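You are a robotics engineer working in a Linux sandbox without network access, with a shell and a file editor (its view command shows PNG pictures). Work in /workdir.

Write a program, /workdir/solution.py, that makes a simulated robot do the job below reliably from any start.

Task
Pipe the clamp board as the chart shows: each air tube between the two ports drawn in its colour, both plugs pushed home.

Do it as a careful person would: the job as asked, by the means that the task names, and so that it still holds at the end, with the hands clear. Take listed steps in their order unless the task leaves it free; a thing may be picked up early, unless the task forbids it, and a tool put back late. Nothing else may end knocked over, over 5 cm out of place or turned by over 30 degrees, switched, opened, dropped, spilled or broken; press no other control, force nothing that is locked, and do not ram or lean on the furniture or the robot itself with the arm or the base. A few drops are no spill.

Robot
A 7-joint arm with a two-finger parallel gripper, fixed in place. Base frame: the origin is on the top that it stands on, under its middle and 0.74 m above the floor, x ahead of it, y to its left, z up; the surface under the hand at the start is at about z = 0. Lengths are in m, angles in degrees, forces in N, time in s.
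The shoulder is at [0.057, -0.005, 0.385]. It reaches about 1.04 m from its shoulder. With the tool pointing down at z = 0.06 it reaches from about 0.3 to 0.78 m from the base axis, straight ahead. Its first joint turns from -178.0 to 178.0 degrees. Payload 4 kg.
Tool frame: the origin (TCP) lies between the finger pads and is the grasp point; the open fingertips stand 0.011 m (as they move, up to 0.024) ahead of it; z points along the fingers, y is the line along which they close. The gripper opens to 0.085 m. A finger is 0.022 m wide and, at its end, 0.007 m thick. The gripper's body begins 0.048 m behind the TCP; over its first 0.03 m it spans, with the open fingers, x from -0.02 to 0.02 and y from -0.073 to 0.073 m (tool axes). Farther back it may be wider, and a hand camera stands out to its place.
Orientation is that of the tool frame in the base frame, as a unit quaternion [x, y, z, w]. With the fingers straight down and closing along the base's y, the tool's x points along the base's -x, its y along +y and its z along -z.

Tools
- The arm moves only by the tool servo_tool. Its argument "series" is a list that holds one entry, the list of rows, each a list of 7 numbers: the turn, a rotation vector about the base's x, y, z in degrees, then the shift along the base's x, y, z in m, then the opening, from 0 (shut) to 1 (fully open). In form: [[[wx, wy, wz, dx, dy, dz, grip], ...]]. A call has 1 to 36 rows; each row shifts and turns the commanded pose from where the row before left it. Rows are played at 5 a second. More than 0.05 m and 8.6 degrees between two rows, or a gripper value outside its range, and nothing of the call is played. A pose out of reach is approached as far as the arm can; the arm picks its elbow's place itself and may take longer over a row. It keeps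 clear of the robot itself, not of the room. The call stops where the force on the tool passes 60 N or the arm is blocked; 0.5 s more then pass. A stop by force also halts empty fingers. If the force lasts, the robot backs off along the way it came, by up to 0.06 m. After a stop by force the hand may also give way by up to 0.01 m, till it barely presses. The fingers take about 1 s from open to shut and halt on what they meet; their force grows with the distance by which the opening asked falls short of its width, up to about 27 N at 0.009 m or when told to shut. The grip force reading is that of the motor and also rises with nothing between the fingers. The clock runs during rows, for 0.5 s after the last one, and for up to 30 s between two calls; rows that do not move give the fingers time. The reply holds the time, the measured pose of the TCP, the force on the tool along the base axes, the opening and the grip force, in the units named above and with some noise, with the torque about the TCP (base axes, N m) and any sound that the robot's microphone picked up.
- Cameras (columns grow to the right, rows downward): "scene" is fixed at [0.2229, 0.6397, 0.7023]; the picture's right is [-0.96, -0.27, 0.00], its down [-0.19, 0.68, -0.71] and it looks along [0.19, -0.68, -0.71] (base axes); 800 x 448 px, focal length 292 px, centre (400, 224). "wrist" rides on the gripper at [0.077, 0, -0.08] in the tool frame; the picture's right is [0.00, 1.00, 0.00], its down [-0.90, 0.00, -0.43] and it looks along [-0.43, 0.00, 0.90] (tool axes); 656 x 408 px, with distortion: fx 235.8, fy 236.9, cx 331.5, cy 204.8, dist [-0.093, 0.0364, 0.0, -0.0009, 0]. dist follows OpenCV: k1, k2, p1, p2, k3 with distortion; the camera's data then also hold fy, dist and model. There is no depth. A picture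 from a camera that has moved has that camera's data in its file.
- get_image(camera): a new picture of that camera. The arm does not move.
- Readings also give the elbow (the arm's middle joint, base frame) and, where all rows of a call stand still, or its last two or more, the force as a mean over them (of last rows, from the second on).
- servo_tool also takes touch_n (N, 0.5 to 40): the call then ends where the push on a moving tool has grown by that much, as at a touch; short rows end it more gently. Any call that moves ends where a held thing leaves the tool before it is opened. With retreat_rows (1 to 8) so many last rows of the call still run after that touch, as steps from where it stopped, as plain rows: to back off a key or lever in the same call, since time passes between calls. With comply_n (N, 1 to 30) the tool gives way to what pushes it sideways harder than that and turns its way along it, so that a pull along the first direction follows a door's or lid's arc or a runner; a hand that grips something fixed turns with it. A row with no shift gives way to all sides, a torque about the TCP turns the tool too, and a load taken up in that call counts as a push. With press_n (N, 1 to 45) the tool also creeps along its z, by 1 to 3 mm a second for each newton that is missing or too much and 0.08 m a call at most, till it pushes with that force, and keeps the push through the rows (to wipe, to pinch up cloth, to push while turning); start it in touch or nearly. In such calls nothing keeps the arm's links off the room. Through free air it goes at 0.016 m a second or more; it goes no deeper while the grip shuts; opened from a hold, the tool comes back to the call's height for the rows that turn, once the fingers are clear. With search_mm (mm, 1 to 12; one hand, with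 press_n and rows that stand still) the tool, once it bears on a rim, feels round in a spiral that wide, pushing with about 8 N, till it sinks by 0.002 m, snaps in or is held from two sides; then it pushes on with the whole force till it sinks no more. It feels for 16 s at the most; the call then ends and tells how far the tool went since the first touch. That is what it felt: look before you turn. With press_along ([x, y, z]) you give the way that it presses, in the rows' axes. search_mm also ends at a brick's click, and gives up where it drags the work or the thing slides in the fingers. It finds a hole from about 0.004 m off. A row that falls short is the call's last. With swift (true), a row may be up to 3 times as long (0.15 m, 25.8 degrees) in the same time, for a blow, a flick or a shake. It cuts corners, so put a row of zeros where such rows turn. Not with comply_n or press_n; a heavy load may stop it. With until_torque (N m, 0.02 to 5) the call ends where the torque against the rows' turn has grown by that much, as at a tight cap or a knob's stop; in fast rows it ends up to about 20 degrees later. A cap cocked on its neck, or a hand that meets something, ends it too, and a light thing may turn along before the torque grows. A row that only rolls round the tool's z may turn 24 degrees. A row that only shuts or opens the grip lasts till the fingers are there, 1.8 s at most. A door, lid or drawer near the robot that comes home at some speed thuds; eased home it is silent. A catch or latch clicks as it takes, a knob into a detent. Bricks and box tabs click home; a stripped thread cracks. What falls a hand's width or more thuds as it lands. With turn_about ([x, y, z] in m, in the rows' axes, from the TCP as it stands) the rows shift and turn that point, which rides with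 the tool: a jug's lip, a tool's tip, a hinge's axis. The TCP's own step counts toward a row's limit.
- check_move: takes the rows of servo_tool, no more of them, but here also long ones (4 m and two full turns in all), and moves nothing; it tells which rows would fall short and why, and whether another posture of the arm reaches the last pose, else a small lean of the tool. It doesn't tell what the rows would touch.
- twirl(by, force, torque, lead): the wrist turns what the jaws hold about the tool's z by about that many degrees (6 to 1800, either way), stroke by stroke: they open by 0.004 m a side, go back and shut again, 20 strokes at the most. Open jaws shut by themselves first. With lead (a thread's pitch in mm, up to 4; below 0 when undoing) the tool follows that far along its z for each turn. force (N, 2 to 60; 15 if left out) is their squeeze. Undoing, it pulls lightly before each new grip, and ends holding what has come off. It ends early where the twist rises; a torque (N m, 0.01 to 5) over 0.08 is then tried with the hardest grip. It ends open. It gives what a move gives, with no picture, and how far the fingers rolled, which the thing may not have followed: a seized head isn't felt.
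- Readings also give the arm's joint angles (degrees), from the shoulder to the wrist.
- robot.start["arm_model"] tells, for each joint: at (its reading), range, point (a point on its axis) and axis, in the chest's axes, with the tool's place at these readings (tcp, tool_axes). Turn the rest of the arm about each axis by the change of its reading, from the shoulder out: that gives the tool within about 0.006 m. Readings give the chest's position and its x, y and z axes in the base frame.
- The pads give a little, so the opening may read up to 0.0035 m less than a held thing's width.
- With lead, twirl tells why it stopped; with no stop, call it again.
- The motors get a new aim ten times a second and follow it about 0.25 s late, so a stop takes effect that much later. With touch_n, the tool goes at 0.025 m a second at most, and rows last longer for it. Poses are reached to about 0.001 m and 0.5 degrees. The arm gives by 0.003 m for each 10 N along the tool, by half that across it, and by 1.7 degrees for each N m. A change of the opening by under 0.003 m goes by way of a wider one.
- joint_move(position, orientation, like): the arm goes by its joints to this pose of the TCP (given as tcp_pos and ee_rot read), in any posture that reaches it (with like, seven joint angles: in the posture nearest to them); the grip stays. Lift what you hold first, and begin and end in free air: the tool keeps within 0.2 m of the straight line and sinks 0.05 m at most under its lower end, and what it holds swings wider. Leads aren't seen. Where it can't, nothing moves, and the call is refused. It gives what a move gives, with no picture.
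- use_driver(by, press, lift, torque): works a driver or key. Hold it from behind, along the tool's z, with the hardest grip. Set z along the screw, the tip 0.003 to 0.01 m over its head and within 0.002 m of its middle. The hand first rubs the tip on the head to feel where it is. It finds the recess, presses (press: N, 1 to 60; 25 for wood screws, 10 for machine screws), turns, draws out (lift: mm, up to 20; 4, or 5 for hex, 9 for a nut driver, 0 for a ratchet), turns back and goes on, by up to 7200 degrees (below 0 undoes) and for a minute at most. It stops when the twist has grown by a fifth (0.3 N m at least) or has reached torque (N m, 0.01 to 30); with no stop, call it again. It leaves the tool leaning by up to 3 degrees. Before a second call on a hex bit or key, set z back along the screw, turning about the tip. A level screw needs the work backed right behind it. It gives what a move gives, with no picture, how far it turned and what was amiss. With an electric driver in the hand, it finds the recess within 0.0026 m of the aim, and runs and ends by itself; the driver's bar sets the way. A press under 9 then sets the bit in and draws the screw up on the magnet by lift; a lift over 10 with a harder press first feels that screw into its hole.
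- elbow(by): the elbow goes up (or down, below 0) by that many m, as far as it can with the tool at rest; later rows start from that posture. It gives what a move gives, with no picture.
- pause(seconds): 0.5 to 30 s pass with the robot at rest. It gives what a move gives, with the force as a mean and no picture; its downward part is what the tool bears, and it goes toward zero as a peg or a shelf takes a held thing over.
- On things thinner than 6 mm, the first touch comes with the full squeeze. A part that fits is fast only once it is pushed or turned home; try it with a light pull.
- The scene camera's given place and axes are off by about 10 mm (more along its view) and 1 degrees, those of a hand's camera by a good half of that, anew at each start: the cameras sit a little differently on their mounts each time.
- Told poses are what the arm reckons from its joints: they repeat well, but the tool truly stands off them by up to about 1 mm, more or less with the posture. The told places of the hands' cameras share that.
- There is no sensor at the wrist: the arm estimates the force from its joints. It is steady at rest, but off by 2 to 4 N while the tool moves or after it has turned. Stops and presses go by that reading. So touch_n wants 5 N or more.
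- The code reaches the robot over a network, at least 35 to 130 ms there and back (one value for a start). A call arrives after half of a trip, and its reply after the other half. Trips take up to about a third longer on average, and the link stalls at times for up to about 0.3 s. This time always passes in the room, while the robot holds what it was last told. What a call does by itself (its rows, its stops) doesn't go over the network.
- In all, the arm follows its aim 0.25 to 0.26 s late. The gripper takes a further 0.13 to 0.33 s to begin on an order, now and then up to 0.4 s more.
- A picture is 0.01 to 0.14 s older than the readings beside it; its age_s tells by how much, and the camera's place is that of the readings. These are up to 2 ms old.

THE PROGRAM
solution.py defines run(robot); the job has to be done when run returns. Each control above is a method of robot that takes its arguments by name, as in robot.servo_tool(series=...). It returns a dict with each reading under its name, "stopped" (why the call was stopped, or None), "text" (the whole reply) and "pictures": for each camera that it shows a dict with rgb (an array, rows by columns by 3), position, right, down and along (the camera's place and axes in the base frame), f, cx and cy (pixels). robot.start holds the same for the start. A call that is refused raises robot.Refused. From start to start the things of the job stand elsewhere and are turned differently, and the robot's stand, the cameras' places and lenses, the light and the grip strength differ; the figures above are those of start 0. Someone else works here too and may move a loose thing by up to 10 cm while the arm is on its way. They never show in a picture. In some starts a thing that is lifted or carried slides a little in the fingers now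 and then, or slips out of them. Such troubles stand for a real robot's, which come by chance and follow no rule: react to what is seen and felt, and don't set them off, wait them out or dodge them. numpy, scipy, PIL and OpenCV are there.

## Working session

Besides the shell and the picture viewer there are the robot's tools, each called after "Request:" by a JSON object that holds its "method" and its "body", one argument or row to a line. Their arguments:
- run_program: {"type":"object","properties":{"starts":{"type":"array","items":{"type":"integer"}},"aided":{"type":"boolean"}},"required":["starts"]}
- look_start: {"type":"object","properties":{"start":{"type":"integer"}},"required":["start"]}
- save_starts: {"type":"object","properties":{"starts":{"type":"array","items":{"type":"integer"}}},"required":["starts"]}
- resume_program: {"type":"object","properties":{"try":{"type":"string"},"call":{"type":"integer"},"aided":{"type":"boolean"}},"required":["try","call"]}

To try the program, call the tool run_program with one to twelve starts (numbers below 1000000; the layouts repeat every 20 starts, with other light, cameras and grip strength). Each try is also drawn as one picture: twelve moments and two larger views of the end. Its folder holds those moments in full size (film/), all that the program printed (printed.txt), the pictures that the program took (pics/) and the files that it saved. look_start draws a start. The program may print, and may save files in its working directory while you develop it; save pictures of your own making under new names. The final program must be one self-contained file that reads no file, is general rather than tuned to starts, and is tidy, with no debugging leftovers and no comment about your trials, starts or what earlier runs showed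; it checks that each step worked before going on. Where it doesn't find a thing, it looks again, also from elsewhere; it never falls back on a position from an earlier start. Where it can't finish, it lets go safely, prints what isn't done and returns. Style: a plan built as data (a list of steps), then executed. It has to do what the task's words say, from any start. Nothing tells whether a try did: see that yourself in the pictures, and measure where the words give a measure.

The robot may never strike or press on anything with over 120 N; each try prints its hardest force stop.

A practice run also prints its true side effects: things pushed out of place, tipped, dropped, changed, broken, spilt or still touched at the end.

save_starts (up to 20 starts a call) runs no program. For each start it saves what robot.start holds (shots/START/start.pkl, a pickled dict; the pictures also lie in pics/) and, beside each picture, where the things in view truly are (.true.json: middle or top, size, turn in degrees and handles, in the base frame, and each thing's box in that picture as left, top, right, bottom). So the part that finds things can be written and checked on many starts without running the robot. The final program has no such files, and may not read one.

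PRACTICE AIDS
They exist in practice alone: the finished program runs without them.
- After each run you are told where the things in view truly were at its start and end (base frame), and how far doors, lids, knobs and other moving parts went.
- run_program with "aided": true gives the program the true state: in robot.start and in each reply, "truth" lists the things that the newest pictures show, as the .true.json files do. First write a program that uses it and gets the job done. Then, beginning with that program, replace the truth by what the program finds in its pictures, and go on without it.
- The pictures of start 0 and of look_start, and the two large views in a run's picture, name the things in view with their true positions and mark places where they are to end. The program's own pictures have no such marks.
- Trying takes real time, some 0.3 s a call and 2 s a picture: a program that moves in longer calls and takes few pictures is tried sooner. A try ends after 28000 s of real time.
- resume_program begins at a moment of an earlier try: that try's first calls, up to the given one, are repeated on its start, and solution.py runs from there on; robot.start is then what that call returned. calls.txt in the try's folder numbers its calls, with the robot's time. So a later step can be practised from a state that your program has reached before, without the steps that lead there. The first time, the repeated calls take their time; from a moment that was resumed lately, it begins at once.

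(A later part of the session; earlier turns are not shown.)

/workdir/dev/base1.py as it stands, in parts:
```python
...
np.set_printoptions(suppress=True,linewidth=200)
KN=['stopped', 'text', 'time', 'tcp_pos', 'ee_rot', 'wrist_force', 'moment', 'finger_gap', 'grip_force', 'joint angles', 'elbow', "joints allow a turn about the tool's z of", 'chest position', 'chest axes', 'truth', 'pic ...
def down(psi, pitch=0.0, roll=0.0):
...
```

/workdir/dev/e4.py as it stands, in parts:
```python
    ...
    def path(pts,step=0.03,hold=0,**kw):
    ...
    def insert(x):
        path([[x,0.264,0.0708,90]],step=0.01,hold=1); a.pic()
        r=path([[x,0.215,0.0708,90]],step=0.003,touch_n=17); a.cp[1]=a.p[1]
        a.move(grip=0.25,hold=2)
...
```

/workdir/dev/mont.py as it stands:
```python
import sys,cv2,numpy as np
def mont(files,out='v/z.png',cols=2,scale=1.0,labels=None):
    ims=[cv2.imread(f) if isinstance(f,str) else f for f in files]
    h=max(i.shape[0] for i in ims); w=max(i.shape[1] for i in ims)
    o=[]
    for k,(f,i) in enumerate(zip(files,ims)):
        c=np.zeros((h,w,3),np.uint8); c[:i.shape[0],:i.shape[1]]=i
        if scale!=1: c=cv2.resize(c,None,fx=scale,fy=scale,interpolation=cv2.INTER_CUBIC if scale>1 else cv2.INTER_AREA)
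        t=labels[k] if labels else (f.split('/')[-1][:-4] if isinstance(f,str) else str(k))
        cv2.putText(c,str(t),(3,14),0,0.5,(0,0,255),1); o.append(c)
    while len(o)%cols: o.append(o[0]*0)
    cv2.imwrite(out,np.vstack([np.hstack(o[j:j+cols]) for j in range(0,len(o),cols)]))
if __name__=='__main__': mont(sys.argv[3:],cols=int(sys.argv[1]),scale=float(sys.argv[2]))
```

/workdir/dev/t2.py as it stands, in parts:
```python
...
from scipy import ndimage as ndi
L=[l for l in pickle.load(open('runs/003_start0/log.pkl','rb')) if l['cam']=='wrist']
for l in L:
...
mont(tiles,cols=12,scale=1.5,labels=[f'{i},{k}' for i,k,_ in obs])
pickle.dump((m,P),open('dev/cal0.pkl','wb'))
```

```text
[0.3   0.28  0.085] e [ 0.3 -0.5  0. ] [0.2 0.1 0.2] F [-0.9, 0.3, 3.7] gap 0.0852  t 19.8   [49.6, 42.1, 1.0, 122.1, -3.7, 15.6, 44.8]
[0.39  0.29  0.085] e [-0.6  1.  -0.2] [-0.2 -0.2 -0.1] F [-0.7, -0.2, 1.9] gap 0.0852  t 21.9   [50.8, 46.9, 3.7, 107.3, 15.6, 28.3, 67.8]
[0.43  0.28  0.085] e [ 0.7 -0.6 -0.1] [ 0.2 -0.   0. ] F [0.1, -0.2, 4.0] gap 0.0852  t 23.9   [37.4, 47.5, 0.9, 103.4, -1.7, 29.0, 54.8]
[0.47  0.28  0.085] e [-0.3 -0.2  0.3] [ 0.1 -0.2 -0. ] F [0.2, -0.7, 1.3] gap 0.0852  t 25.8   [56.6, 66.9, 18.3, 67.8, 7.4, 72.5, 40.7]
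[0.51  0.28  0.085] e [0.1 0.1 0.1] [-0.  -0.2  0.1] F [-0.7, 0.2, 2.3] gap 0.0852  t 27.7   [33.1, 52.5, 2.1, 89.2, -2.5, 38.2, 60.3]
[0.57  0.29  0.085] e [-0.2 -0.4 -0.7] [0.  0.2 0.1] F [0.3, 0.3, 2.9] gap 0.0852  t 29.8   [37.3, 64.5, 14.4, 60.8, -10.7, 65.5, 25.6]
[0.61  0.28  0.085] e [0.5 0.  0.1] [ 0.2 -0.3  0. ] F [0.2, -0.1, 3.2] gap 0.0852  t 31.9   [28.5, 61.1, 3.4, 66.9, -3.8, 51.8, 65.5]
[0.71  0.28  0.085] e [-0.4 -0.4 -0.6] [-0.1  0.2  0. ] F [0.0, -0.1, 0.9] gap 0.0852  t 33.4   [23.9, 75.9, 3.3, 31.3, -3.4, 73.1, 67.9]

start 12: the program ran to its end; ended at 34 s after 30 calls; force stops 0; side effects: none; picture: runs/007_start12/film.png
truly, at the start (base frame, m): green air tube middle [0.598, 0.444, 0.004]; green tube plug middle [0.784, 0.457, 0.005], turned -82.0 degrees; green tube plug middle [0.411, 0.44, 0.005], turned 88.0 degrees; red air tube middle [0.169, 0.286, 0.004]; red tube plug middle [0.353, 0.318, 0.005], turned -77.0 degrees; red tube plug middle [-0.017, 0.262, 0.005], turned 92.0 degrees; orange air tube middle [0.629, 0.254, 0.004]; orange tube plug middle [0.816, 0.271, 0.005], turned -79.0 degrees; orange tube plug middle [0.443, 0.241, 0.005], turned 91.0 degrees; yellow air tube middle [0.329, 0.342, 0.004]; yellow tube plug middle [0.515, 0.361, 0.005], turned -80.0 degrees; yellow tube plug middle [0.143, 0.331, 0.005], turned 90.0 degrees; blue air tube middle [0.743, 0.328, 0.004]; blue tube plug middle [0.926, 0.35, 0.005], turned 100.0 degrees; blue tube plug middle [0.559, 0.352, 0.005], turned -67.0 degrees
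truly, at the end (base frame, m): green air tube middle [0.598, 0.444, 0.004]; green tube plug middle [0.784, 0.457, 0.005], turned -82.0 degrees; green tube plug middle [0.411, 0.44, 0.005], turned 88.0 degrees; red air tube middle [0.169, 0.286, 0.004]; red tube plug middle [0.353, 0.318, 0.005], turned -77.0 degrees; red tube plug middle [-0.017, 0.262, 0.005], turned 92.0 degrees; orange air tube middle [0.629, 0.254, 0.004]; orange tube plug middle [0.816, 0.271, 0.005], turned -79.0 degrees; orange tube plug middle [0.443, 0.241, 0.005], turned 91.0 degrees; yellow air tube middle [0.329, 0.342, 0.004]; yellow tube plug middle [0.515, 0.361, 0.005], turned -80.0 degrees; yellow tube plug middle [0.143, 0.331, 0.005], turned 90.0 degrees; blue air tube middle [0.743, 0.328, 0.004]; blue tube plug middle [0.926, 0.35, 0.005], turned 100.0 degrees; blue tube plug middle [0.559, 0.352, 0.005], turned -67.0 degrees
[0.3165 0.3815 0.42  ] e [ 0.  -0.1  0.9] [0.1 0.  0. ] F [1.0, 0.4, -0.6] gap 0.0851  t 1.0   [51.4, 20.9, -6.8, 78.0, 2.4, 81.1, 121.9]
[0.45 0.33 0.4 ] e [ 0.3  0.  -0.1] [ 0.1  0.2 -0.3] F [-0.8, 3.4, -0.3] gap 0.0851  t 4.0   [48.0, 28.6, 14.0, 70.1, -7.0, 82.3, 55.0]
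[48.1, 28.5, 14.0, 70.3, -6.9, 82.1, 55.1]
[0.495 0.1   0.42 ] e [-0.4 -0.6  0.3] [-0.  -0.2  0. ] F [-0.1, 2.6, -2.8] gap 0.0851  t 6.9   [25.7, 18.9, 18.6, 81.5, -6.0, 80.4, 83.0]
[0.495 0.33  0.38 ] e [-0.2  1.   0.1] [-0.1  0.2 -0.2] F [0.1, 3.8, -0.4] gap 0.0851  t 9.3   [45.3, 34.3, 16.0, 64.2, -9.1, 82.8, 59.1]
[0.65 0.35 0.22] e [0.6 0.4 0.9] [ 0.1 -0.1  0. ] F [0.3, 3.7, -0.6] gap 0.0851  t 11.6   [34.1, 63.1, 13.2, 35.5, -11.9, 82.2, 63.7]
[0.4  0.35 0.22] e [ 0.2 -0.9 -1.8] [0. 0. 0.] F [-0.1, 3.7, -0.3] gap 0.0851  t 14.4   [55.2, 35.8, 14.9, 94.4, -11.1, 51.3, 54.0]
[0.15 0.35 0.22] e [-0.3 -0.4  0.5] [ 0.1 -0.2  0. ] F [0.3, 2.6, -0.6] gap 0.0851  t 16.8   [80.9, 22.5, 6.8, 118.5, -3.7, 39.1, 18.3]
[0.3   0.28  0.085] e [-0.4  0.2  0.7] [-0.1 -0.1  0.1] F [-1.3, 3.0, -1.2] gap 0.0851  t 19.7   [50.2, 42.0, 1.3, 121.8, -2.8, 16.3, 43.5]
[0.39  0.29  0.085] e [ 0.3 -0.6 -0.5] [-0.1  0.3 -0.2] F [0.4, 3.1, -0.1] gap 0.0851  t 21.9   [48.8, 46.9, 1.3, 107.1, 18.4, 28.9, 65.6]
[0.43  0.28  0.085] e [0.2 0.5 0.4] [-0.2  0.1  0.1] F [-0.2, 2.9, -0.9] gap 0.0851  t 24.1   [37.3, 47.6, 0.4, 102.9, -0.5, 29.6, 53.5]
[0.47  0.28  0.085] e [ 0.2 -0.2  0.1] [ 0.4 -0.2  0.1] F [0.8, 4.1, -0.9] gap 0.0851  t 26.0   [55.4, 66.5, 15.7, 67.9, 9.7, 72.3, 39.2]
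[0.51  0.28  0.085] e [-0.3 -0.3 -0.8] [-0.2 -0.1  0.1] F [-1.5, 3.3, 0.0] gap 0.0851  t 28.0   [32.7, 52.6, 1.4, 89.0, -1.3, 38.4, 59.3]
[0.57  0.29  0.085] e [-1.1  0.1 -0.2] [-0.1  0.1  0.2] F [0.4, 4.0, -2.0] gap 0.0851  t 30.2   [37.1, 64.4, 13.5, 60.9, -9.6, 65.4, 24.9]
[0.61  0.28  0.085] e [ 1.8 -0.3  0.1] [0.2 0.2 0. ] F [0.6, 4.3, -1.3] gap 0.0851  t 32.4   [27.8, 61.4, 2.4, 66.1, -2.9, 52.6, 65.1]
[0.71  0.28  0.085] e [-0.2 -0.5  0.2] [ 0.1 -0.1 -0.2] F [0.5, 3.6, -1.9] gap 0.0851  t 34.0   [23.8, 75.5, 2.5, 32.2, -2.4, 72.3, 67.4]

start 14: the program ran to its end; ended at 35 s after 30 calls; force stops 0; side effects: none; picture: runs/007_start14/film.png
truly, at the start (base frame, m): green air tube middle [0.629, 0.415, 0.004]; green tube plug middle [0.815, 0.392, 0.005], turned -93.0 degrees; green tube plug middle [0.445, 0.445, 0.005], turned 77.0 degrees; red air tube middle [0.252, 0.414, 0.004]; red tube plug middle [0.436, 0.383, 0.005], turned -97.0 degrees; red tube plug middle [0.069, 0.454, 0.005], turned 72.0 degrees; orange air tube middle [0.692, 0.301, 0.004]; orange tube plug middle [0.872, 0.252, 0.005], turned -101.0 degrees; orange tube plug middle [0.514, 0.358, 0.005], turned 69.0 degrees; yellow air tube middle [0.281, 0.229, 0.004]; yellow tube plug middle [0.468, 0.234, 0.005], turned -84.0 degrees; yellow tube plug middle [0.094, 0.232, 0.005], turned 85.0 degrees; blue air tube middle [0.729, 0.251, 0.004]; blue tube plug middle [0.91, 0.203, 0.005], turned -102.0 degrees; blue tube plug middle [0.551, 0.306, 0.005], turned 71.0 degrees
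truly, at the end (base frame, m): green air tube middle [0.629, 0.415, 0.004]; green tube plug middle [0.815, 0.392, 0.005], turned -93.0 degrees; green tube plug middle [0.445, 0.445, 0.005], turned 77.0 degrees; red air tube middle [0.252, 0.414, 0.004]; red tube plug middle [0.436, 0.383, 0.005], turned -97.0 degrees; red tube plug middle [0.069, 0.454, 0.005], turned 72.0 degrees; orange air tube middle [0.692, 0.301, 0.004]; orange tube plug middle [0.872, 0.252, 0.005], turned -101.0 degrees; orange tube plug middle [0.514, 0.358, 0.005], turned 69.0 degrees; yellow air tube middle [0.281, 0.229, 0.004]; yellow tube plug middle [0.468, 0.234, 0.005], turned -84.0 degrees; yellow tube plug middle [0.094, 0.232, 0.005], turned 85.0 degrees; blue air tube middle [0.729, 0.251, 0.004]; blue tube plug middle [0.91, 0.203, 0.005], turned -102.0 degrees; blue tube plug middle [0.551, 0.306, 0.005], turned 71.0 degrees
[0.4853 0.2533 0.42  ] e [-0.3 -0.2  0.6] [ 0.1 -0.1  0. ] F [1.2, 0.0, -0.3] gap 0.0853  t 1.2   [14.2, 28.2, -28.5, 70.0, 13.1, 84.6, 139.1]
[0.45 0.33 0.4 ] e [ 0.2  0.4 -1.1] [0.  0.2 0. ] F [-0.7, 2.2, -1.7] gap 0.0853  t 4.2   [34.4, 29.1, -10.0, 69.6, 4.8, 81.8, 46.1]
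[34.3, 29.0, -10.1, 69.7, 4.8, 81.8, 46.4]
[0.495 0.1   0.42 ] e [ 0.7 -0.2 -0.3] [ 0.2 -0.  -0.3] F [-0.3, 2.8, -1.7] gap 0.0853  t 7.8   [9.5, 19.2, -4.6, 80.7, 1.4, 80.2, 75.7]
[0.495 0.33  0.38 ] e [ 0.8 -1.1  1. ] [0.  0.2 0.2] F [-0.8, 2.0, -1.6] gap 0.0853  t 10.6   [32.5, 34.5, -8.6, 63.6, 4.8, 82.4, 49.9]
[0.65 0.35 0.22] e [-1.7  0.  -1.6] [-0.3  0.   0.2] F [-0.7, 1.8, -0.9] gap 0.0853  t 12.5   [28.9, 63.2, -6.9, 35.8, 6.5, 81.3, 57.0]
[0.4  0.35 0.22] e [1.4 0.7 1.4] [ 0.2 -0.1  0. ] F [-0.5, 2.2, -1.4] gap 0.0853  t 15.3   [41.2, 35.6, -6.8, 93.4, 4.9, 51.0, 40.2]
[0.15 0.35 0.22] e [-0.9  0.4 -0.2] [-0.  -0.2 -0.2] F [-1.6, 2.0, -1.0] gap 0.0853  t 17.4   [68.4, 23.3, -9.5, 117.8, 6.2, 39.4, 7.9]
[0.3   0.28  0.085] e [ 0.8 -0.4 -0.2] [ 0.   0.2 -0.2] F [-1.8, 3.1, -1.2] gap 0.0853  t 20.3   [44.7, 42.6, -6.0, 121.6, 14.3, 16.6, 27.0]
[0.39  0.29  0.085] e [ 0.   0.3 -0.3] [-0.   0.   0.3] F [0.2, 0.7, 0.1] gap 0.0853  t 22.5   [43.2, 47.3, -7.3, 107.0, 30.7, 31.1, 54.8]
[0.43  0.28  0.085] e [ 0.  -0.5  1. ] [-0.1 -0.2 -0.3] F [-2.2, 2.2, -2.0] gap 0.0853  t 24.6   [31.4, 47.9, -8.5, 103.1, 13.2, 29.8, 41.1]
[0.47  0.28  0.085] e [ 0.   0.2 -0.4] [ 0.3  0.3 -0.3] F [-1.1, 0.8, 1.9] gap 0.0853  t 26.6   [49.8, 66.2, 4.2, 67.0, 19.4, 74.5, 32.8]
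[0.51  0.28  0.085] e [0.  0.5 0. ] [-0.3  0.   0.2] F [-1.0, 1.9, -1.5] gap 0.0853  t 28.8   [26.2, 53.4, -9.7, 88.4, 12.7, 39.5, 48.3]
[0.57  0.29  0.085] e [-0.1  0.4  0.1] [ 0.  -0.1  0.1] F [-1.5, 2.2, -0.6] gap 0.0853  t 30.9   [31.9, 64.0, 1.6, 60.8, 2.1, 64.5, 18.0]
[0.61  0.28  0.085] e [ 0.1 -0.2 -0.2] [-0.1 -0.2  0.2] F [-0.7, 2.5, -0.6] gap 0.0853  t 33.1   [23.0, 61.7, -8.6, 66.6, 9.7, 52.3, 57.1]
[0.71  0.28  0.085] e [0.2 0.4 0.6] [ 0.   0.  -0.2] F [-0.2, 3.7, -1.7] gap 0.0853  t 34.9   [21.2, 76.3, -8.9, 31.0, 9.1, 73.1, 63.9]

start 15: the program ran to its end; ended at 32 s after 30 calls; force stops 0; side effects: none; picture: runs/007_start15/film.png
truly, at the start (base frame, m): green air tube middle [0.787, 0.335, 0.004]; green tube plug middle [0.968, 0.29, 0.005], turned 43.0 degrees; green tube plug middle [0.611, 0.397, 0.005], turned -80.0 degrees; red air tube middle [0.166, 0.385, 0.004]; red tube plug middle [0.348, 0.428, 0.005], turned -66.0 degrees; red tube plug middle [-0.018, 0.352, 0.005], turned 95.0 degrees; orange air tube middle [0.619, 0.328, 0.006]; orange tube plug middle [0.794, 0.39, 0.006], turned 132.0 degrees; orange tube plug middle [0.436, 0.298, 0.005], turned -84.0 degrees; yellow air tube middle [0.253, 0.376, 0.004]; yellow tube plug middle [0.437, 0.408, 0.005], turned -64.0 degrees; yellow tube plug middle [0.07, 0.34, 0.005], turned 101.0 degrees; blue air tube middle [0.719, 0.204, 0.004]; blue tube plug middle [0.866, 0.09, 0.005], turned -134.0 degrees; blue tube plug middle [0.553, 0.285, 0.005], turned 72.0 degrees
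truly, at the end (base frame, m): green air tube middle [0.787, 0.335, 0.004]; green tube plug middle [0.968, 0.29, 0.005], turned 43.0 degrees; green tube plug middle [0.611, 0.397, 0.005], turned -80.0 degrees; red air tube middle [0.166, 0.385, 0.004]; red tube plug middle [0.348, 0.428, 0.005], turned -66.0 degrees; red tube plug middle [-0.018, 0.352, 0.005], turned 95.0 degrees; orange air tube middle [0.619, 0.328, 0.006]; orange tube plug middle [0.794, 0.39, 0.006], turned 132.0 degrees; orange tube plug middle [0.436, 0.298, 0.005], turned -84.0 degrees; yellow air tube middle [0.253, 0.376, 0.004]; yellow tube plug middle [0.437, 0.408, 0.005], turned -64.0 degrees; yellow tube plug middle [0.07, 0.34, 0.005], turned 101.0 degrees; blue air tube middle [0.719, 0.204, 0.004]; blue tube plug middle [0.553, 0.285, 0.005], turned 72.0 degrees
[0.4784 0.1569 0.42  ] e [ 0.  -0.4  0.6] [ 0.1 -0.1 -0.1] F [-0.8, -0.1, -2.5] gap 0.0852  t 0.9   [-11.3, 26.3, -50.3, 79.6, 20.0, 83.2, 141.6]
[0.45 0.33 0.4 ] e [-0.4  0.6 -0.8] [0.  0.  0.2] F [-4.6, -1.2, -5.3] gap 0.0852  t 3.9   [25.0, 31.0, -27.3, 69.4, 13.7, 82.7, 39.5]
[30.6, 29.6, -16.8, 69.5, 8.2, 82.0, 43.8]
[0.495 0.1   0.42 ] e [ 0.4 -1.   0.4] [ 0.2 -0.  -0.2] F [-3.8, 0.9, -5.4] gap 0.0852  t 6.9   [3.0, 19.7, -13.8, 80.4, 4.5, 80.4, 73.1]
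[0.495 0.33  0.38 ] e [-0.3  0.6 -0.1] [ 0.   0.  -0.2] F [-4.2, -0.6, -5.8] gap 0.0852  t 9.4   [29.9, 34.9, -14.2, 63.7, 8.1, 82.3, 47.2]
[0.65 0.35 0.22] e [ 0.  -0.4  0.6] [ 0.   0.  -0.2] F [-4.4, -0.8, -5.3] gap 0.0852  t 11.7   [27.5, 63.6, -11.6, 35.0, 10.5, 82.0, 55.6]
[0.4  0.35 0.22] e [ 0.6  1.4 -0.7] [0.  0.  0.3] F [-4.6, -0.1, -3.9] gap 0.0852  t 14.3   [37.0, 36.7, -13.8, 93.0, 10.4, 51.6, 35.7]
[0.15 0.35 0.22] e [-0.5 -0.2 -0.1] [-0.  -0.2  0.3] F [-4.8, 0.5, -4.6] gap 0.0852  t 16.3   [63.0, 23.9, -16.4, 117.7, 10.4, 39.7, 4.2]
[0.3   0.28  0.085] e [-1.1  0.1 -0.3] [ 0.   0.  -0.2] F [-4.3, -0.6, -4.9] gap 0.0852  t 18.9   [43.0, 42.8, -8.8, 121.8, 21.1, 16.9, 20.1]
[0.39  0.29  0.085] e [ 1.3 -0.3  0.5] [-0.3  0.1 -0.3] F [-3.3, 0.1, -2.8] gap 0.0852  t 20.9   [39.7, 48.0, -12.4, 106.5, 36.4, 33.4, 49.7]
[0.43  0.28  0.085] e [0.1 0.7 0.5] [ 0.1 -0.1  0.2] F [-4.5, -0.7, -4.3] gap 0.0852  t 22.8   [28.5, 48.6, -13.0, 102.9, 19.5, 30.6, 35.9]
[0.47  0.28  0.085] e [ 0.4 -0.4 -0.8] [ 0.1 -0.1 -0.2] F [-4.1, -0.1, -5.3] gap 0.0852  t 24.6   [47.6, 66.3, -0.8, 66.9, 24.0, 75.6, 29.6]
[0.51  0.28  0.085] e [-0.5 -0.2  0.6] [0. 0. 0.] F [-5.0, 0.6, -5.0] gap 0.0852  t 26.4   [23.4, 53.7, -14.3, 88.7, 18.1, 39.9, 44.0]
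[0.57  0.29  0.085] e [-0.4  0.3 -0.4] [-0.3  0.   0.3] F [-5.8, -0.7, -5.4] gap 0.0852  t 28.4   [29.9, 64.4, -3.3, 60.3, 6.9, 65.2, 15.2]
[0.61  0.28  0.085] e [-0.1  0.1  0.3] [0.  0.  0.1] F [-4.6, 0.0, -4.8] gap 0.0852  t 30.4   [20.2, 62.4, -14.6, 66.2, 16.2, 53.3, 53.2]
[0.71  0.28  0.085] e [ 0.5  0.4 -0.9] [0.  0.2 0.1] F [-4.5, 0.2, -4.5] gap 0.0852  t 31.9   [19.9, 76.9, -14.9, 30.7, 15.1, 73.5, 62.3]

start 17: the program ran to its end; ended at 42 s after 32 calls; force stops 0; side effects: none; picture: runs/007_start17/film.png
truly, at the start (base frame, m): green air tube middle [0.796, 0.334, 0.006]; green tube plug middle [0.973, 0.283, 0.005], turned 68.0 degrees; green tube plug middle [0.641, 0.432, 0.005], turned 137.0 degrees; red air tube middle [0.357, 0.271, 0.004]; red tube plug middle [0.544, 0.264, 0.005], turned -89.0 degrees; red tube plug middle [0.171, 0.286, 0.005], turned 80.0 degrees; orange air tube middle [0.752, 0.351, 0.004]; orange tube plug middle [0.938, 0.351, 0.005], turned -92.0 degrees; orange tube plug middle [0.565, 0.356, 0.005], turned 75.0 degrees; yellow air tube middle [0.301, 0.205, 0.007]; yellow tube plug middle [0.479, 0.247, 0.005], turned 96.0 degrees; yellow tube plug middle [0.15, 0.109, 0.026], turned -43.0 degrees; blue air tube middle [0.707, 0.28, 0.004]; blue tube plug middle [0.89, 0.24, 0.005], turned -99.0 degrees; blue tube plug middle [0.526, 0.327, 0.005], turned 73.0 degrees
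truly, at the end (base frame, m): green air tube middle [0.796, 0.334, 0.006]; green tube plug middle [0.973, 0.283, 0.005], turned 68.0 degrees; green tube plug middle [0.641, 0.432, 0.005], turned 137.0 degrees; red air tube middle [0.357, 0.271, 0.004]; red tube plug middle [0.544, 0.264, 0.005], turned -89.0 degrees; red tube plug middle [0.171, 0.286, 0.005], turned 80.0 degrees; orange air tube middle [0.752, 0.351, 0.004]; orange tube plug middle [0.938, 0.351, 0.005], turned -92.0 degrees; orange tube plug middle [0.565, 0.356, 0.005], turned 75.0 degrees; yellow air tube middle [0.301, 0.205, 0.007]; yellow tube plug middle [0.479, 0.247, 0.005], turned 96.0 degrees; yellow tube plug middle [0.15, 0.109, 0.026], turned -43.0 degrees; blue air tube middle [0.707, 0.28, 0.004]; blue tube plug middle [0.89, 0.24, 0.005], turned -99.0 degrees; blue tube plug middle [0.526, 0.327, 0.005], turned 73.0 degrees
[ 0.5706 -0.1076  0.42  ] e [-0.4 -0.4  0.6] [0. 0. 0.] F [1.2, -0.6, -0.7] gap 0.0851  t 1.4   [14.0, 34.7, 51.7, 65.6, -26.6, 90.8, -148.3]
[ 0.45  -0.108  0.42 ] e [-0.1  0.1  0. ] [ 0.1 -0.2 -0. ] F [0.3, -2.9, -0.2] gap 0.0851  t 5.0   [5.5, 13.7, 27.5, 89.5, -6.6, 78.3, -37.3]
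[0.45 0.2  0.42] e [ 0.1  0.9 -0.4] [-0.4  0.   0.2] F [1.8, -2.8, 1.4] gap 0.0851  t 8.1   [29.2, 18.0, 2.7, 82.2, -0.5, 80.0, 3.6]
[0.45 0.33 0.4 ] e [ 0.4 -0.8  0.3] [ 0.2  0.3 -0.2] F [-0.6, -2.5, 0.2] gap 0.0851  t 10.3   [33.1, 29.1, -11.7, 69.5, 5.4, 82.0, 45.7]
[33.1, 29.0, -11.7, 69.5, 5.3, 82.0, 45.6]
[0.495 0.1   0.42 ] e [-0.6 -0.4 -0.4] [ 0.2 -0.  -0.2] F [0.8, 0.1, 1.2] gap 0.0851  t 13.4   [6.8, 19.2, -8.6, 80.8, 2.8, 80.1, 74.5]
[0.495 0.33  0.38 ] e [ 0.4  0.6 -0.2] [-0.1  0.1  0.2] F [1.2, -1.0, 1.0] gap 0.0851  t 15.6   [32.1, 34.7, -9.9, 63.6, 5.7, 82.3, 49.1]
[0.65 0.35 0.22] e [-0.3  0.8  1.1] [-0.2  0.   0.2] F [0.8, -3.1, -0.1] gap 0.0851  t 17.9   [28.6, 63.5, -8.0, 34.7, 7.4, 82.2, 56.9]
[0.4  0.35 0.22] e [ 1.1 -0.2 -1.4] [-0.1 -0.1  0.2] F [0.2, -2.0, -0.7] gap 0.0851  t 20.8   [40.1, 36.1, -8.7, 93.4, 6.8, 51.0, 38.7]
[0.15 0.35 0.22] e [-1.6 -1.2 -0.5] [ 0.2 -0.1 -0.3] F [1.6, -1.9, 1.1] gap 0.0851  t 23.9   [66.8, 23.2, -11.6, 118.2, 7.3, 39.0, 6.6]
[0.3   0.28  0.085] e [0.7 0.8 1.1] [ 0.1 -0.1 -0.2] F [1.0, -2.0, 2.1] gap 0.0851  t 26.8   [44.4, 42.4, -6.8, 121.6, 16.2, 16.6, 24.8]
[0.39  0.29  0.085] e [-0.2 -0.3 -0.5] [-0.1  0.1  0.1] F [0.4, -1.2, 1.0] gap 0.0851  t 29.2   [42.0, 47.5, -9.0, 107.0, 32.7, 31.8, 53.1]
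[0.43  0.28  0.085] e [ 0.2 -0.1  0.1] [ 0.1 -0.1  0. ] F [0.6, -0.6, 0.0] gap 0.0851  t 31.5   [30.2, 48.2, -10.2, 103.1, 15.3, 29.9, 39.6]
[0.47  0.28  0.085] e [-0.5  0.  -0.1] [-0.1  0.   0. ] F [0.0, -0.6, 1.4] gap 0.0851  t 33.5   [49.3, 66.2, 2.6, 67.1, 21.1, 74.9, 31.6]
[0.51  0.28  0.085] e [0.4 0.1 0.6] [-0.2  0.1 -0.1] F [-1.1, -0.2, 1.1] gap 0.0851  t 35.5   [25.3, 53.5, -11.1, 88.2, 14.3, 40.0, 46.8]
[0.57  0.29  0.085] e [-0.3 -0.2 -0.4] [ 0.2  0.1 -0. ] F [-0.1, 0.1, 1.3] gap 0.0851  t 37.7   [31.0, 64.1, -0.1, 60.7, 3.5, 64.7, 17.1]
[0.61  0.28  0.085] e [ 0.2 -0.4  0.2] [-0.2  0.   0. ] F [0.1, -1.6, 0.1] gap 0.0851  t 40.0   [21.5, 62.1, -11.5, 66.2, 12.9, 53.0, 55.2]
[0.71  0.28  0.085] e [-0.1  0.7 -0.5] [-0.  -0.2  0. ] F [0.4, -2.3, 0.9] gap 0.0851  t 41.6   [20.5, 76.3, -11.9, 31.6, 12.1, 72.7, 63.0]
```

```bash
cd /workdir; cat > dev/util.py <<'E'
import json,glob,os,sys,numpy as np,cv2,pickle
sys.path.insert(0,'/workdir/dev'); sys.path.insert(0,'/workdir')
from mont import mont
np.set_printoptions(suppress=True,linewidth=200,precision=4)
def load(f):
    d=json.load(open(f[:-4]+'.json')); d={k:(np.array(v) if isinstance(v,list) else v) for k,v in d.items()}
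    d['rgb']=cv2.imread(f)[...,::-1].copy(); d['file']=f; return d
def pics(run,cam='wrist'):
    return [load(f) for f in sorted(glob.glob(f'/workdir/runs/{run}/pics/*_{cam}.png'))]
def truth(s): return json.load(open(f'/workdir/shots/{s%20}/pics/000_scene.true.json'))['things']
S7=[1,2,4,5,9,11,12,14,15,17]
E
cat > dev/t3.py <<'E'
from util import *
o=[]
for s,k in [(2,0),(2,1),(11,0),(11,3),(9,3),(15,2),(4,2),(17,4)]: o.append(pics(f'007_start{s}')[1+k]['rgb'][...,::-1])
mont(o,cols=2,scale=1.2)
E
python3 dev/t3.py
```

```text
(no output)
```

View /workdir/v/z.png

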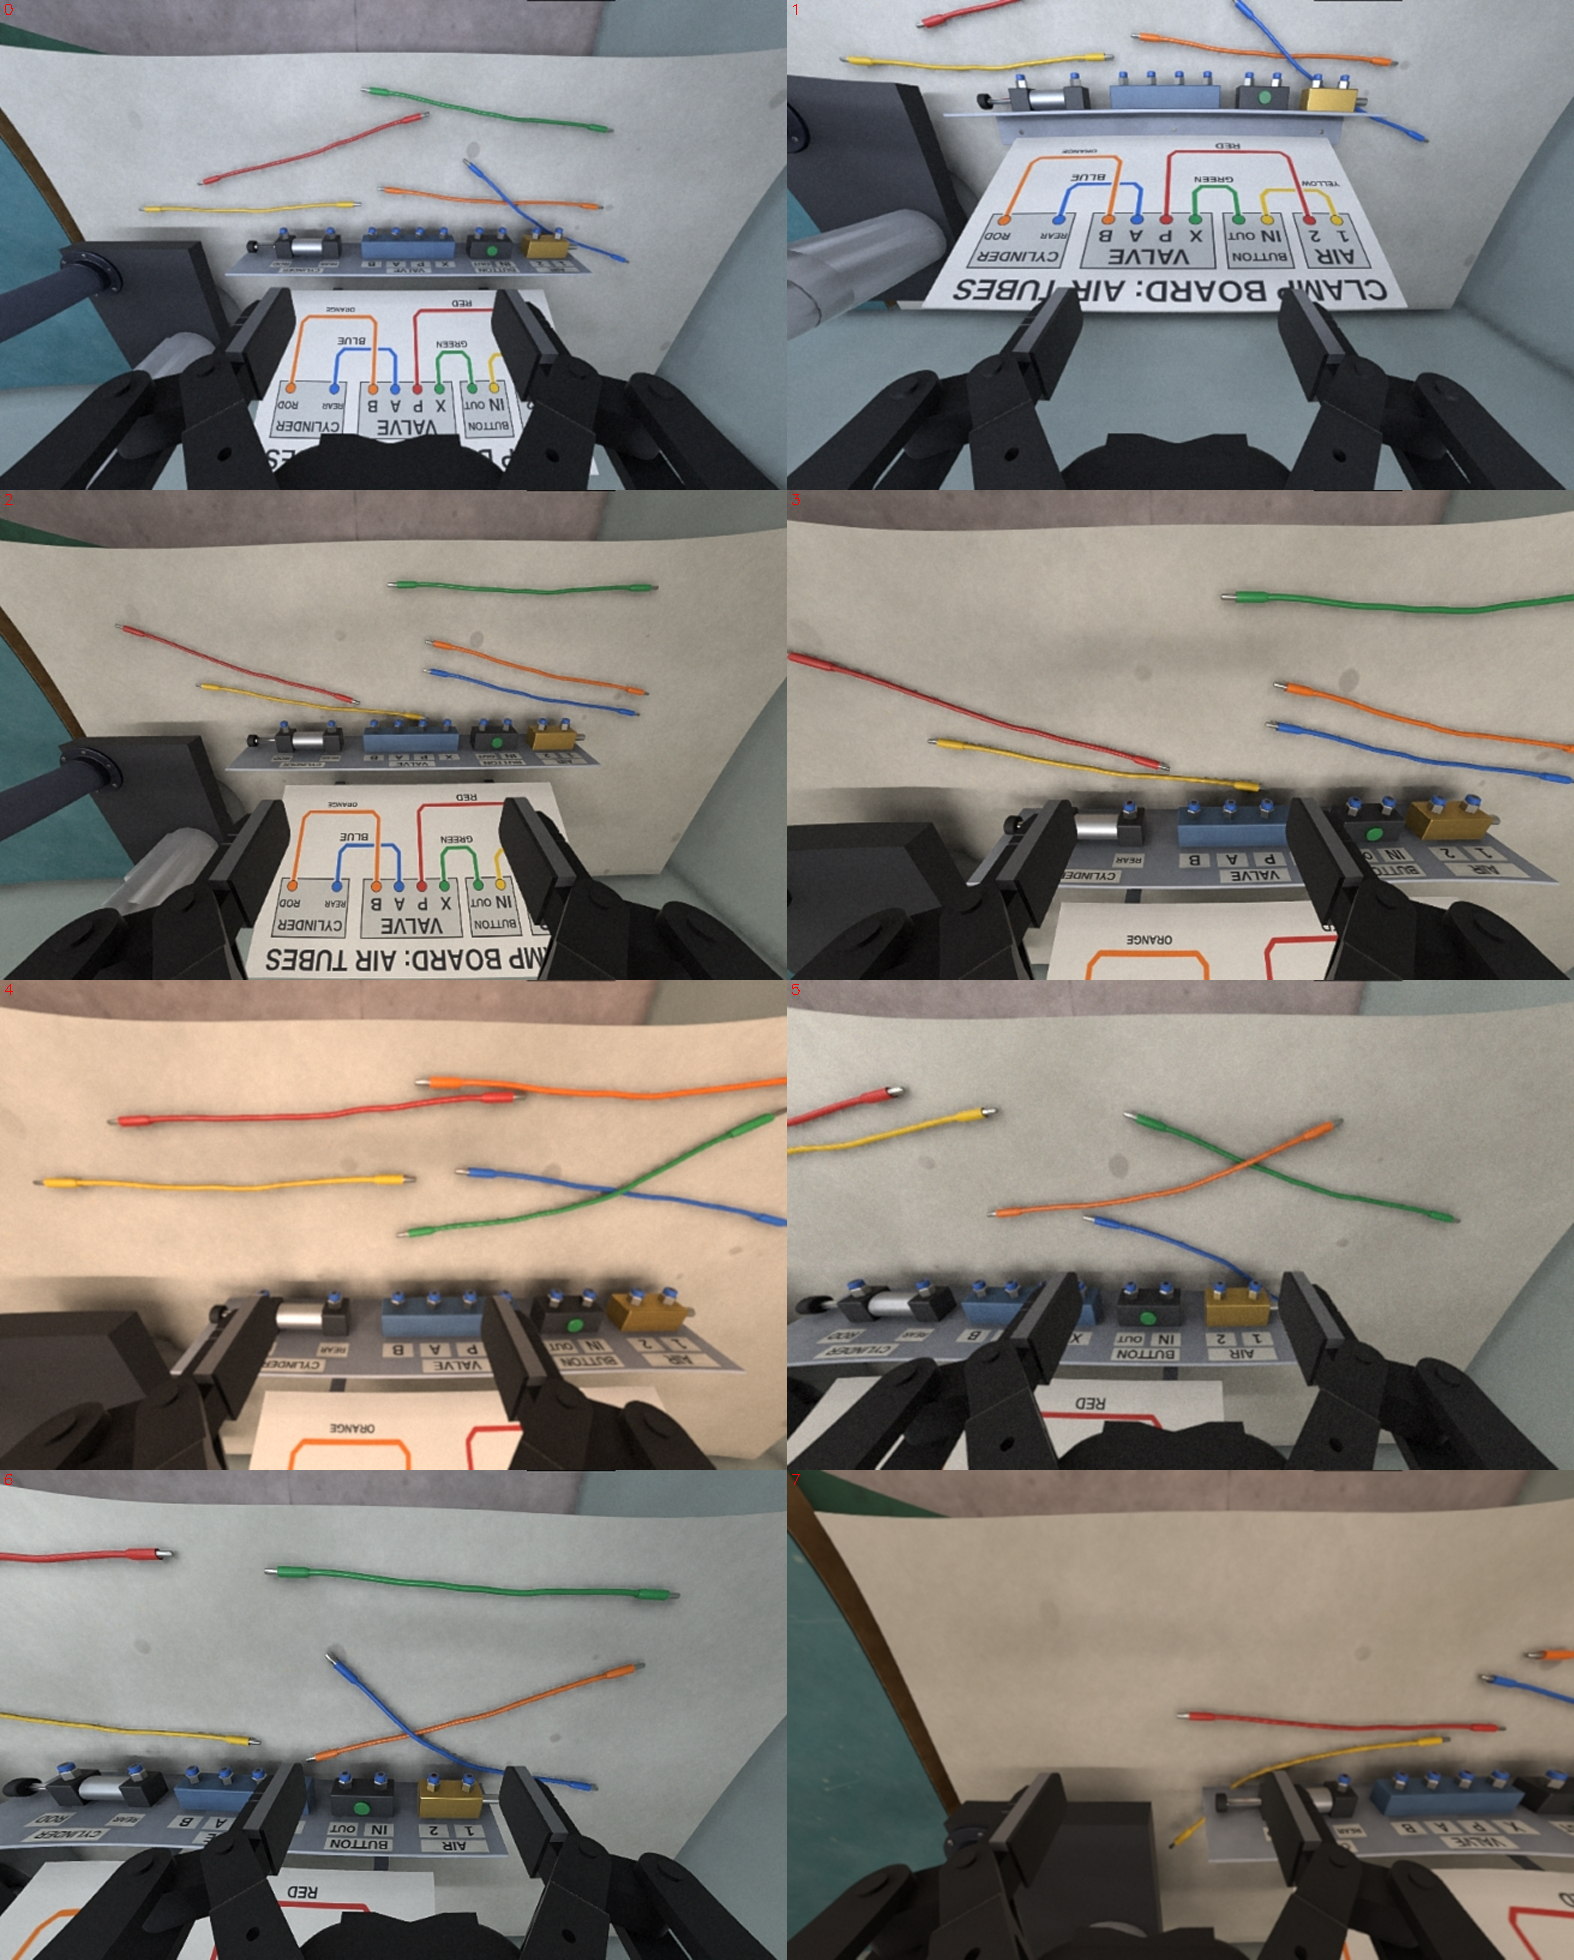

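```bash
cd /workdir; cat > dev/t4.py <<'E'
from util import *
tiles=[]
for s in S7:
    P=pics(f'007_start{s}')
    ws=[np.median(p['rgb'][60:220,150:500].reshape(-1,3),0) for p in P[1:]]
    print(s,[tuple((w/w[1]).round(2)[[0,2]].tolist())+(int(w[1]),) for w in [ws[i] for i in (0,2,3,4,5,12)]])
    H=np.zeros((200,360))
    for i in (2,3,4):
        im=P[1+i]['rgb'][50:240].astype('f4')/ws[i].astype('f4')
        r,g,b=im.reshape(-1,3).T
        a=r-(g+b)/2; c=(g-b)*0.866; h=(np.degrees(np.arctan2(c,a))+40)%360; sat=np.hypot(a,c)/(np.maximum(np.maximum(r,g),b)+0.05)
        H+=np.histogram2d(sat,h,[200,360],[[0,1],[0,360]])[0]
    t=cv2.applyColorMap(np.clip(np.log1p(H)*70,0,255).astype('u1'),cv2.COLORMAP_INFERNO)
    for x in range(40,360,30): t[-6:,x]=255
    for y in range(0,200,20): t[y,:6]=255
    tiles.append(t)
    hh=H[90:].sum(0); print('   ',[round(float((hh[a:b]*np.arange(a,b)).sum()/hh[a:b].sum()-39.5),1) for a,b in [(20,50),(50,72),(72,110),(140,210),(230,290)]])
mont(tiles,cols=4,labels=S7)
E
python3 dev/t4.py
```

```text
1 [(1.12, 0.88, 164), (1.11, 0.88, 174), (1.11, 0.88, 171), (1.1, 0.88, 168), (1.11, 0.88, 160), (1.12, 0.88, 154)]
    [1.1, 21.6, 47.7, 138.0, 222.4]
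2 [(0.98, 1.03, 181), (0.97, 1.03, 188), (0.98, 1.03, 183), (0.97, 1.03, 195), (0.98, 1.03, 178), (0.97, 1.03, 184)]
    [-0.3, 20.4, 46.8, 140.7, 221.2]
4 [(0.98, 0.98, 171), (0.98, 0.98, 163), (0.98, 0.98, 175), (0.98, 0.98, 184), (0.98, 0.98, 169), (0.98, 0.99, 160)]
    [0.1, 20.6, 46.9, 140.5, 221.0]
5 [(1.09, 0.94, 161), (1.08, 0.94, 154), (1.09, 0.94, 161), (1.08, 0.94, 168), (1.1, 0.93, 155), (1.08, 0.94, 145)]
    [0.1, 20.0, 46.9, 139.1, 222.6]
9 [(1.17, 0.85, 158), (1.17, 0.85, 174), (1.17, 0.85, 188), (1.16, 0.85, 185), (1.17, 0.84, 168), (1.16, 0.85, 154)]
    [1.4, 22.3, 47.6, 138.4, 221.9]
11 [(1.05, 0.92, 161), (1.05, 0.92, 158), (1.05, 0.92, 165), (1.04, 0.92, 158), (1.05, 0.92, 155), (1.05, 0.93, 136)]
    [1.1, 21.7, 45.2, 139.0, 221.7]
12 [(0.99, 0.98, 185), (0.99, 0.98, 175), (0.99, 0.98, 190), (0.99, 0.98, 183), (1.0, 0.97, 169), (0.98, 0.98, 172)]
    [0.2, 19.5, 47.0, 139.8, 221.9]
14 [(1.02, 0.94, 191), (1.01, 0.94, 190), (1.01, 0.95, 185), (1.01, 0.94, 199), (1.01, 0.95, 187), (1.01, 0.94, 181)]
    [0.6, 21.4, 47.0, 139.3, 221.4]
15 [(1.04, 0.94, 156), (1.04, 0.93, 166), (1.04, 0.93, 167), (1.04, 0.94, 184), (1.04, 0.93, 167), (1.06, 0.94, 144)]
    [0.5, 20.6, 46.8, 139.0, 222.2]
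17 [(1.11, 0.88, 174), (1.11, 0.87, 142), (1.1, 0.87, 151), (1.11, 0.87, 151), (1.1, 0.87, 165), (1.15, 0.87, 131)]
    [1.3, 20.8, 43.6, 138.3, 223.0]
```

View /workdir/v/z.png

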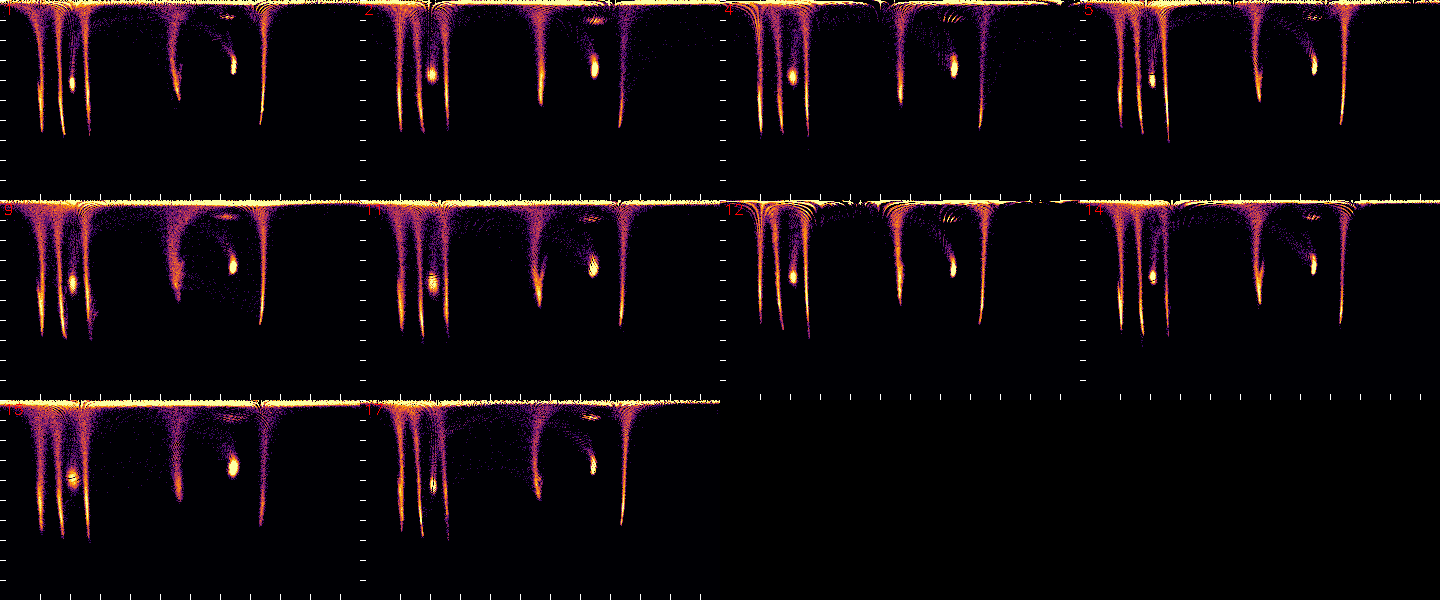

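```bash
cd /workdir; cat > dev/t5.py <<'E'
from util import *
from scipy.spatial.transform import Rotation as Rot
LL=pickle.load(open('runs/003_start0/log.pkl','rb')); L=[l for l in LL if l['cam']=='wrist']; m,P=pickle.load(open('dev/cal0.pkl','rb'))
def proj(c,P,m=np.zeros(6)):
    Rc=np.array([c['right'],c['down'],c['along']]).T
    o=c['position']+Rc@m[:3]; Rc=Rc@Rot.from_rotvec(m[3:6]).as_matrix()
    q=(P-o)@Rc; x=q[...,0]/q[...,2]; y=q[...,1]/q[...,2]; k1,k2,p1,p2,k3=c.get('dist',[0]*5); r=x*x+y*y; g=1+k1*r+k2*r*r
    return np.stack([c['cx']+c['f']*(x*g+2*p1*x*y+p2*(r+2*x*x)),c['cy']+c.get('fy',c['f'])*(y*g+p1*(r+2*y*y)+2*p2*x*y)],-1)
def rect(c,o,ex,ey,xr,yr,res,grid,m=m,gain=1.3):
    X,Y=np.meshgrid(np.arange(*xr,res),np.arange(*yr,res)); G=np.array(o)+X[...,None]*ex+Y[...,None]*ey
    t=cv2.remap(c['rgb'],proj(c,G,m).astype('f4'),None,cv2.INTER_CUBIC)[...,::-1]; t=np.clip(t*gain,0,255).astype('u1').copy()
    for x in np.arange(xr[0],xr[1],grid):
        for y in np.arange(yr[0],yr[1],grid): cv2.circle(t,(int(round((x-xr[0])/res)),int(round((y-yr[0])/res))),1,(255,0,255),-1)
    for x in np.arange(xr[0],xr[1],grid*5): cv2.putText(t,'%d'%round(x*1e3),(int((x-xr[0])/res),12),0,0.4,(0,0,255))
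    for y in np.arange(yr[0],yr[1],grid*2): cv2.putText(t,'%d'%round(y*1e3),(0,int((y-yr[0])/res)+4),0,0.4,(0,0,255))
    return t
E=np.eye(3)
a=rect(L[6]['pic'],[0,0,.0055],E[0],E[1],(0.42,0.50),(0.31,0.33),0.0001,0.002)
a2=rect(L[14]['pic'],[0,0,.0055],E[0],E[1],(0.44,0.52),(0.244,0.264),0.0001,0.002)
b=rect(L[1]['pic'],[0,0.18,0],E[0],E[2],(0.1,0.9),(-0.02,0.14),0.0005,0.01)
c=rect(pics('007_start14')[2],[0,0,0.065],E[0],E[1],(0.1,0.9),(0.14,0.26),0.0005,0.01,m=np.zeros(6),gain=1)
d=rect(L[0]['pic'],[0,0,0.0],E[0],E[1],(-0.3,1.3),(0.4,0.56),0.001,0.02)
s=pickle.load(open('shots/12/start.pkl','rb')); e=rect(s['pictures']['scene'],s['tcp_pos'],E[1],-E[2],(-0.1,0.1),(-0.2,0.03),0.0005,0.01,m=np.zeros(6),gain=2)
s=pickle.load(open('shots/9/start.pkl','rb')); f=rect(s['pictures']['scene'],s['tcp_pos'],-E[0],-E[2],(-0.1,0.15),(-0.2,0.03),0.0005,0.01,m=np.zeros(6),gain=2)
g=rect(L[10]['pic'],L[10]['p']+L[10]['R'][:,0]*0.011,L[10]['R'][:,1],L[10]['R'][:,2],(-0.05,0.05),(-0.05,0.03),0.0002,0.005,gain=2)
def row(x):
    r=np.zeros((max(i.shape[0] for i in x),1602,3),'u1'); k=0
    for i in x: r[:i.shape[0],k:k+i.shape[1]]=i; k+=i.shape[1]
    return r
cv2.imwrite('v/z.png',np.vstack([row([a,a2]),row([b]),row([c]),row([d]),row([e,f,g])]))
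E
python3 dev/t5.py
```

```text
(no output)
```

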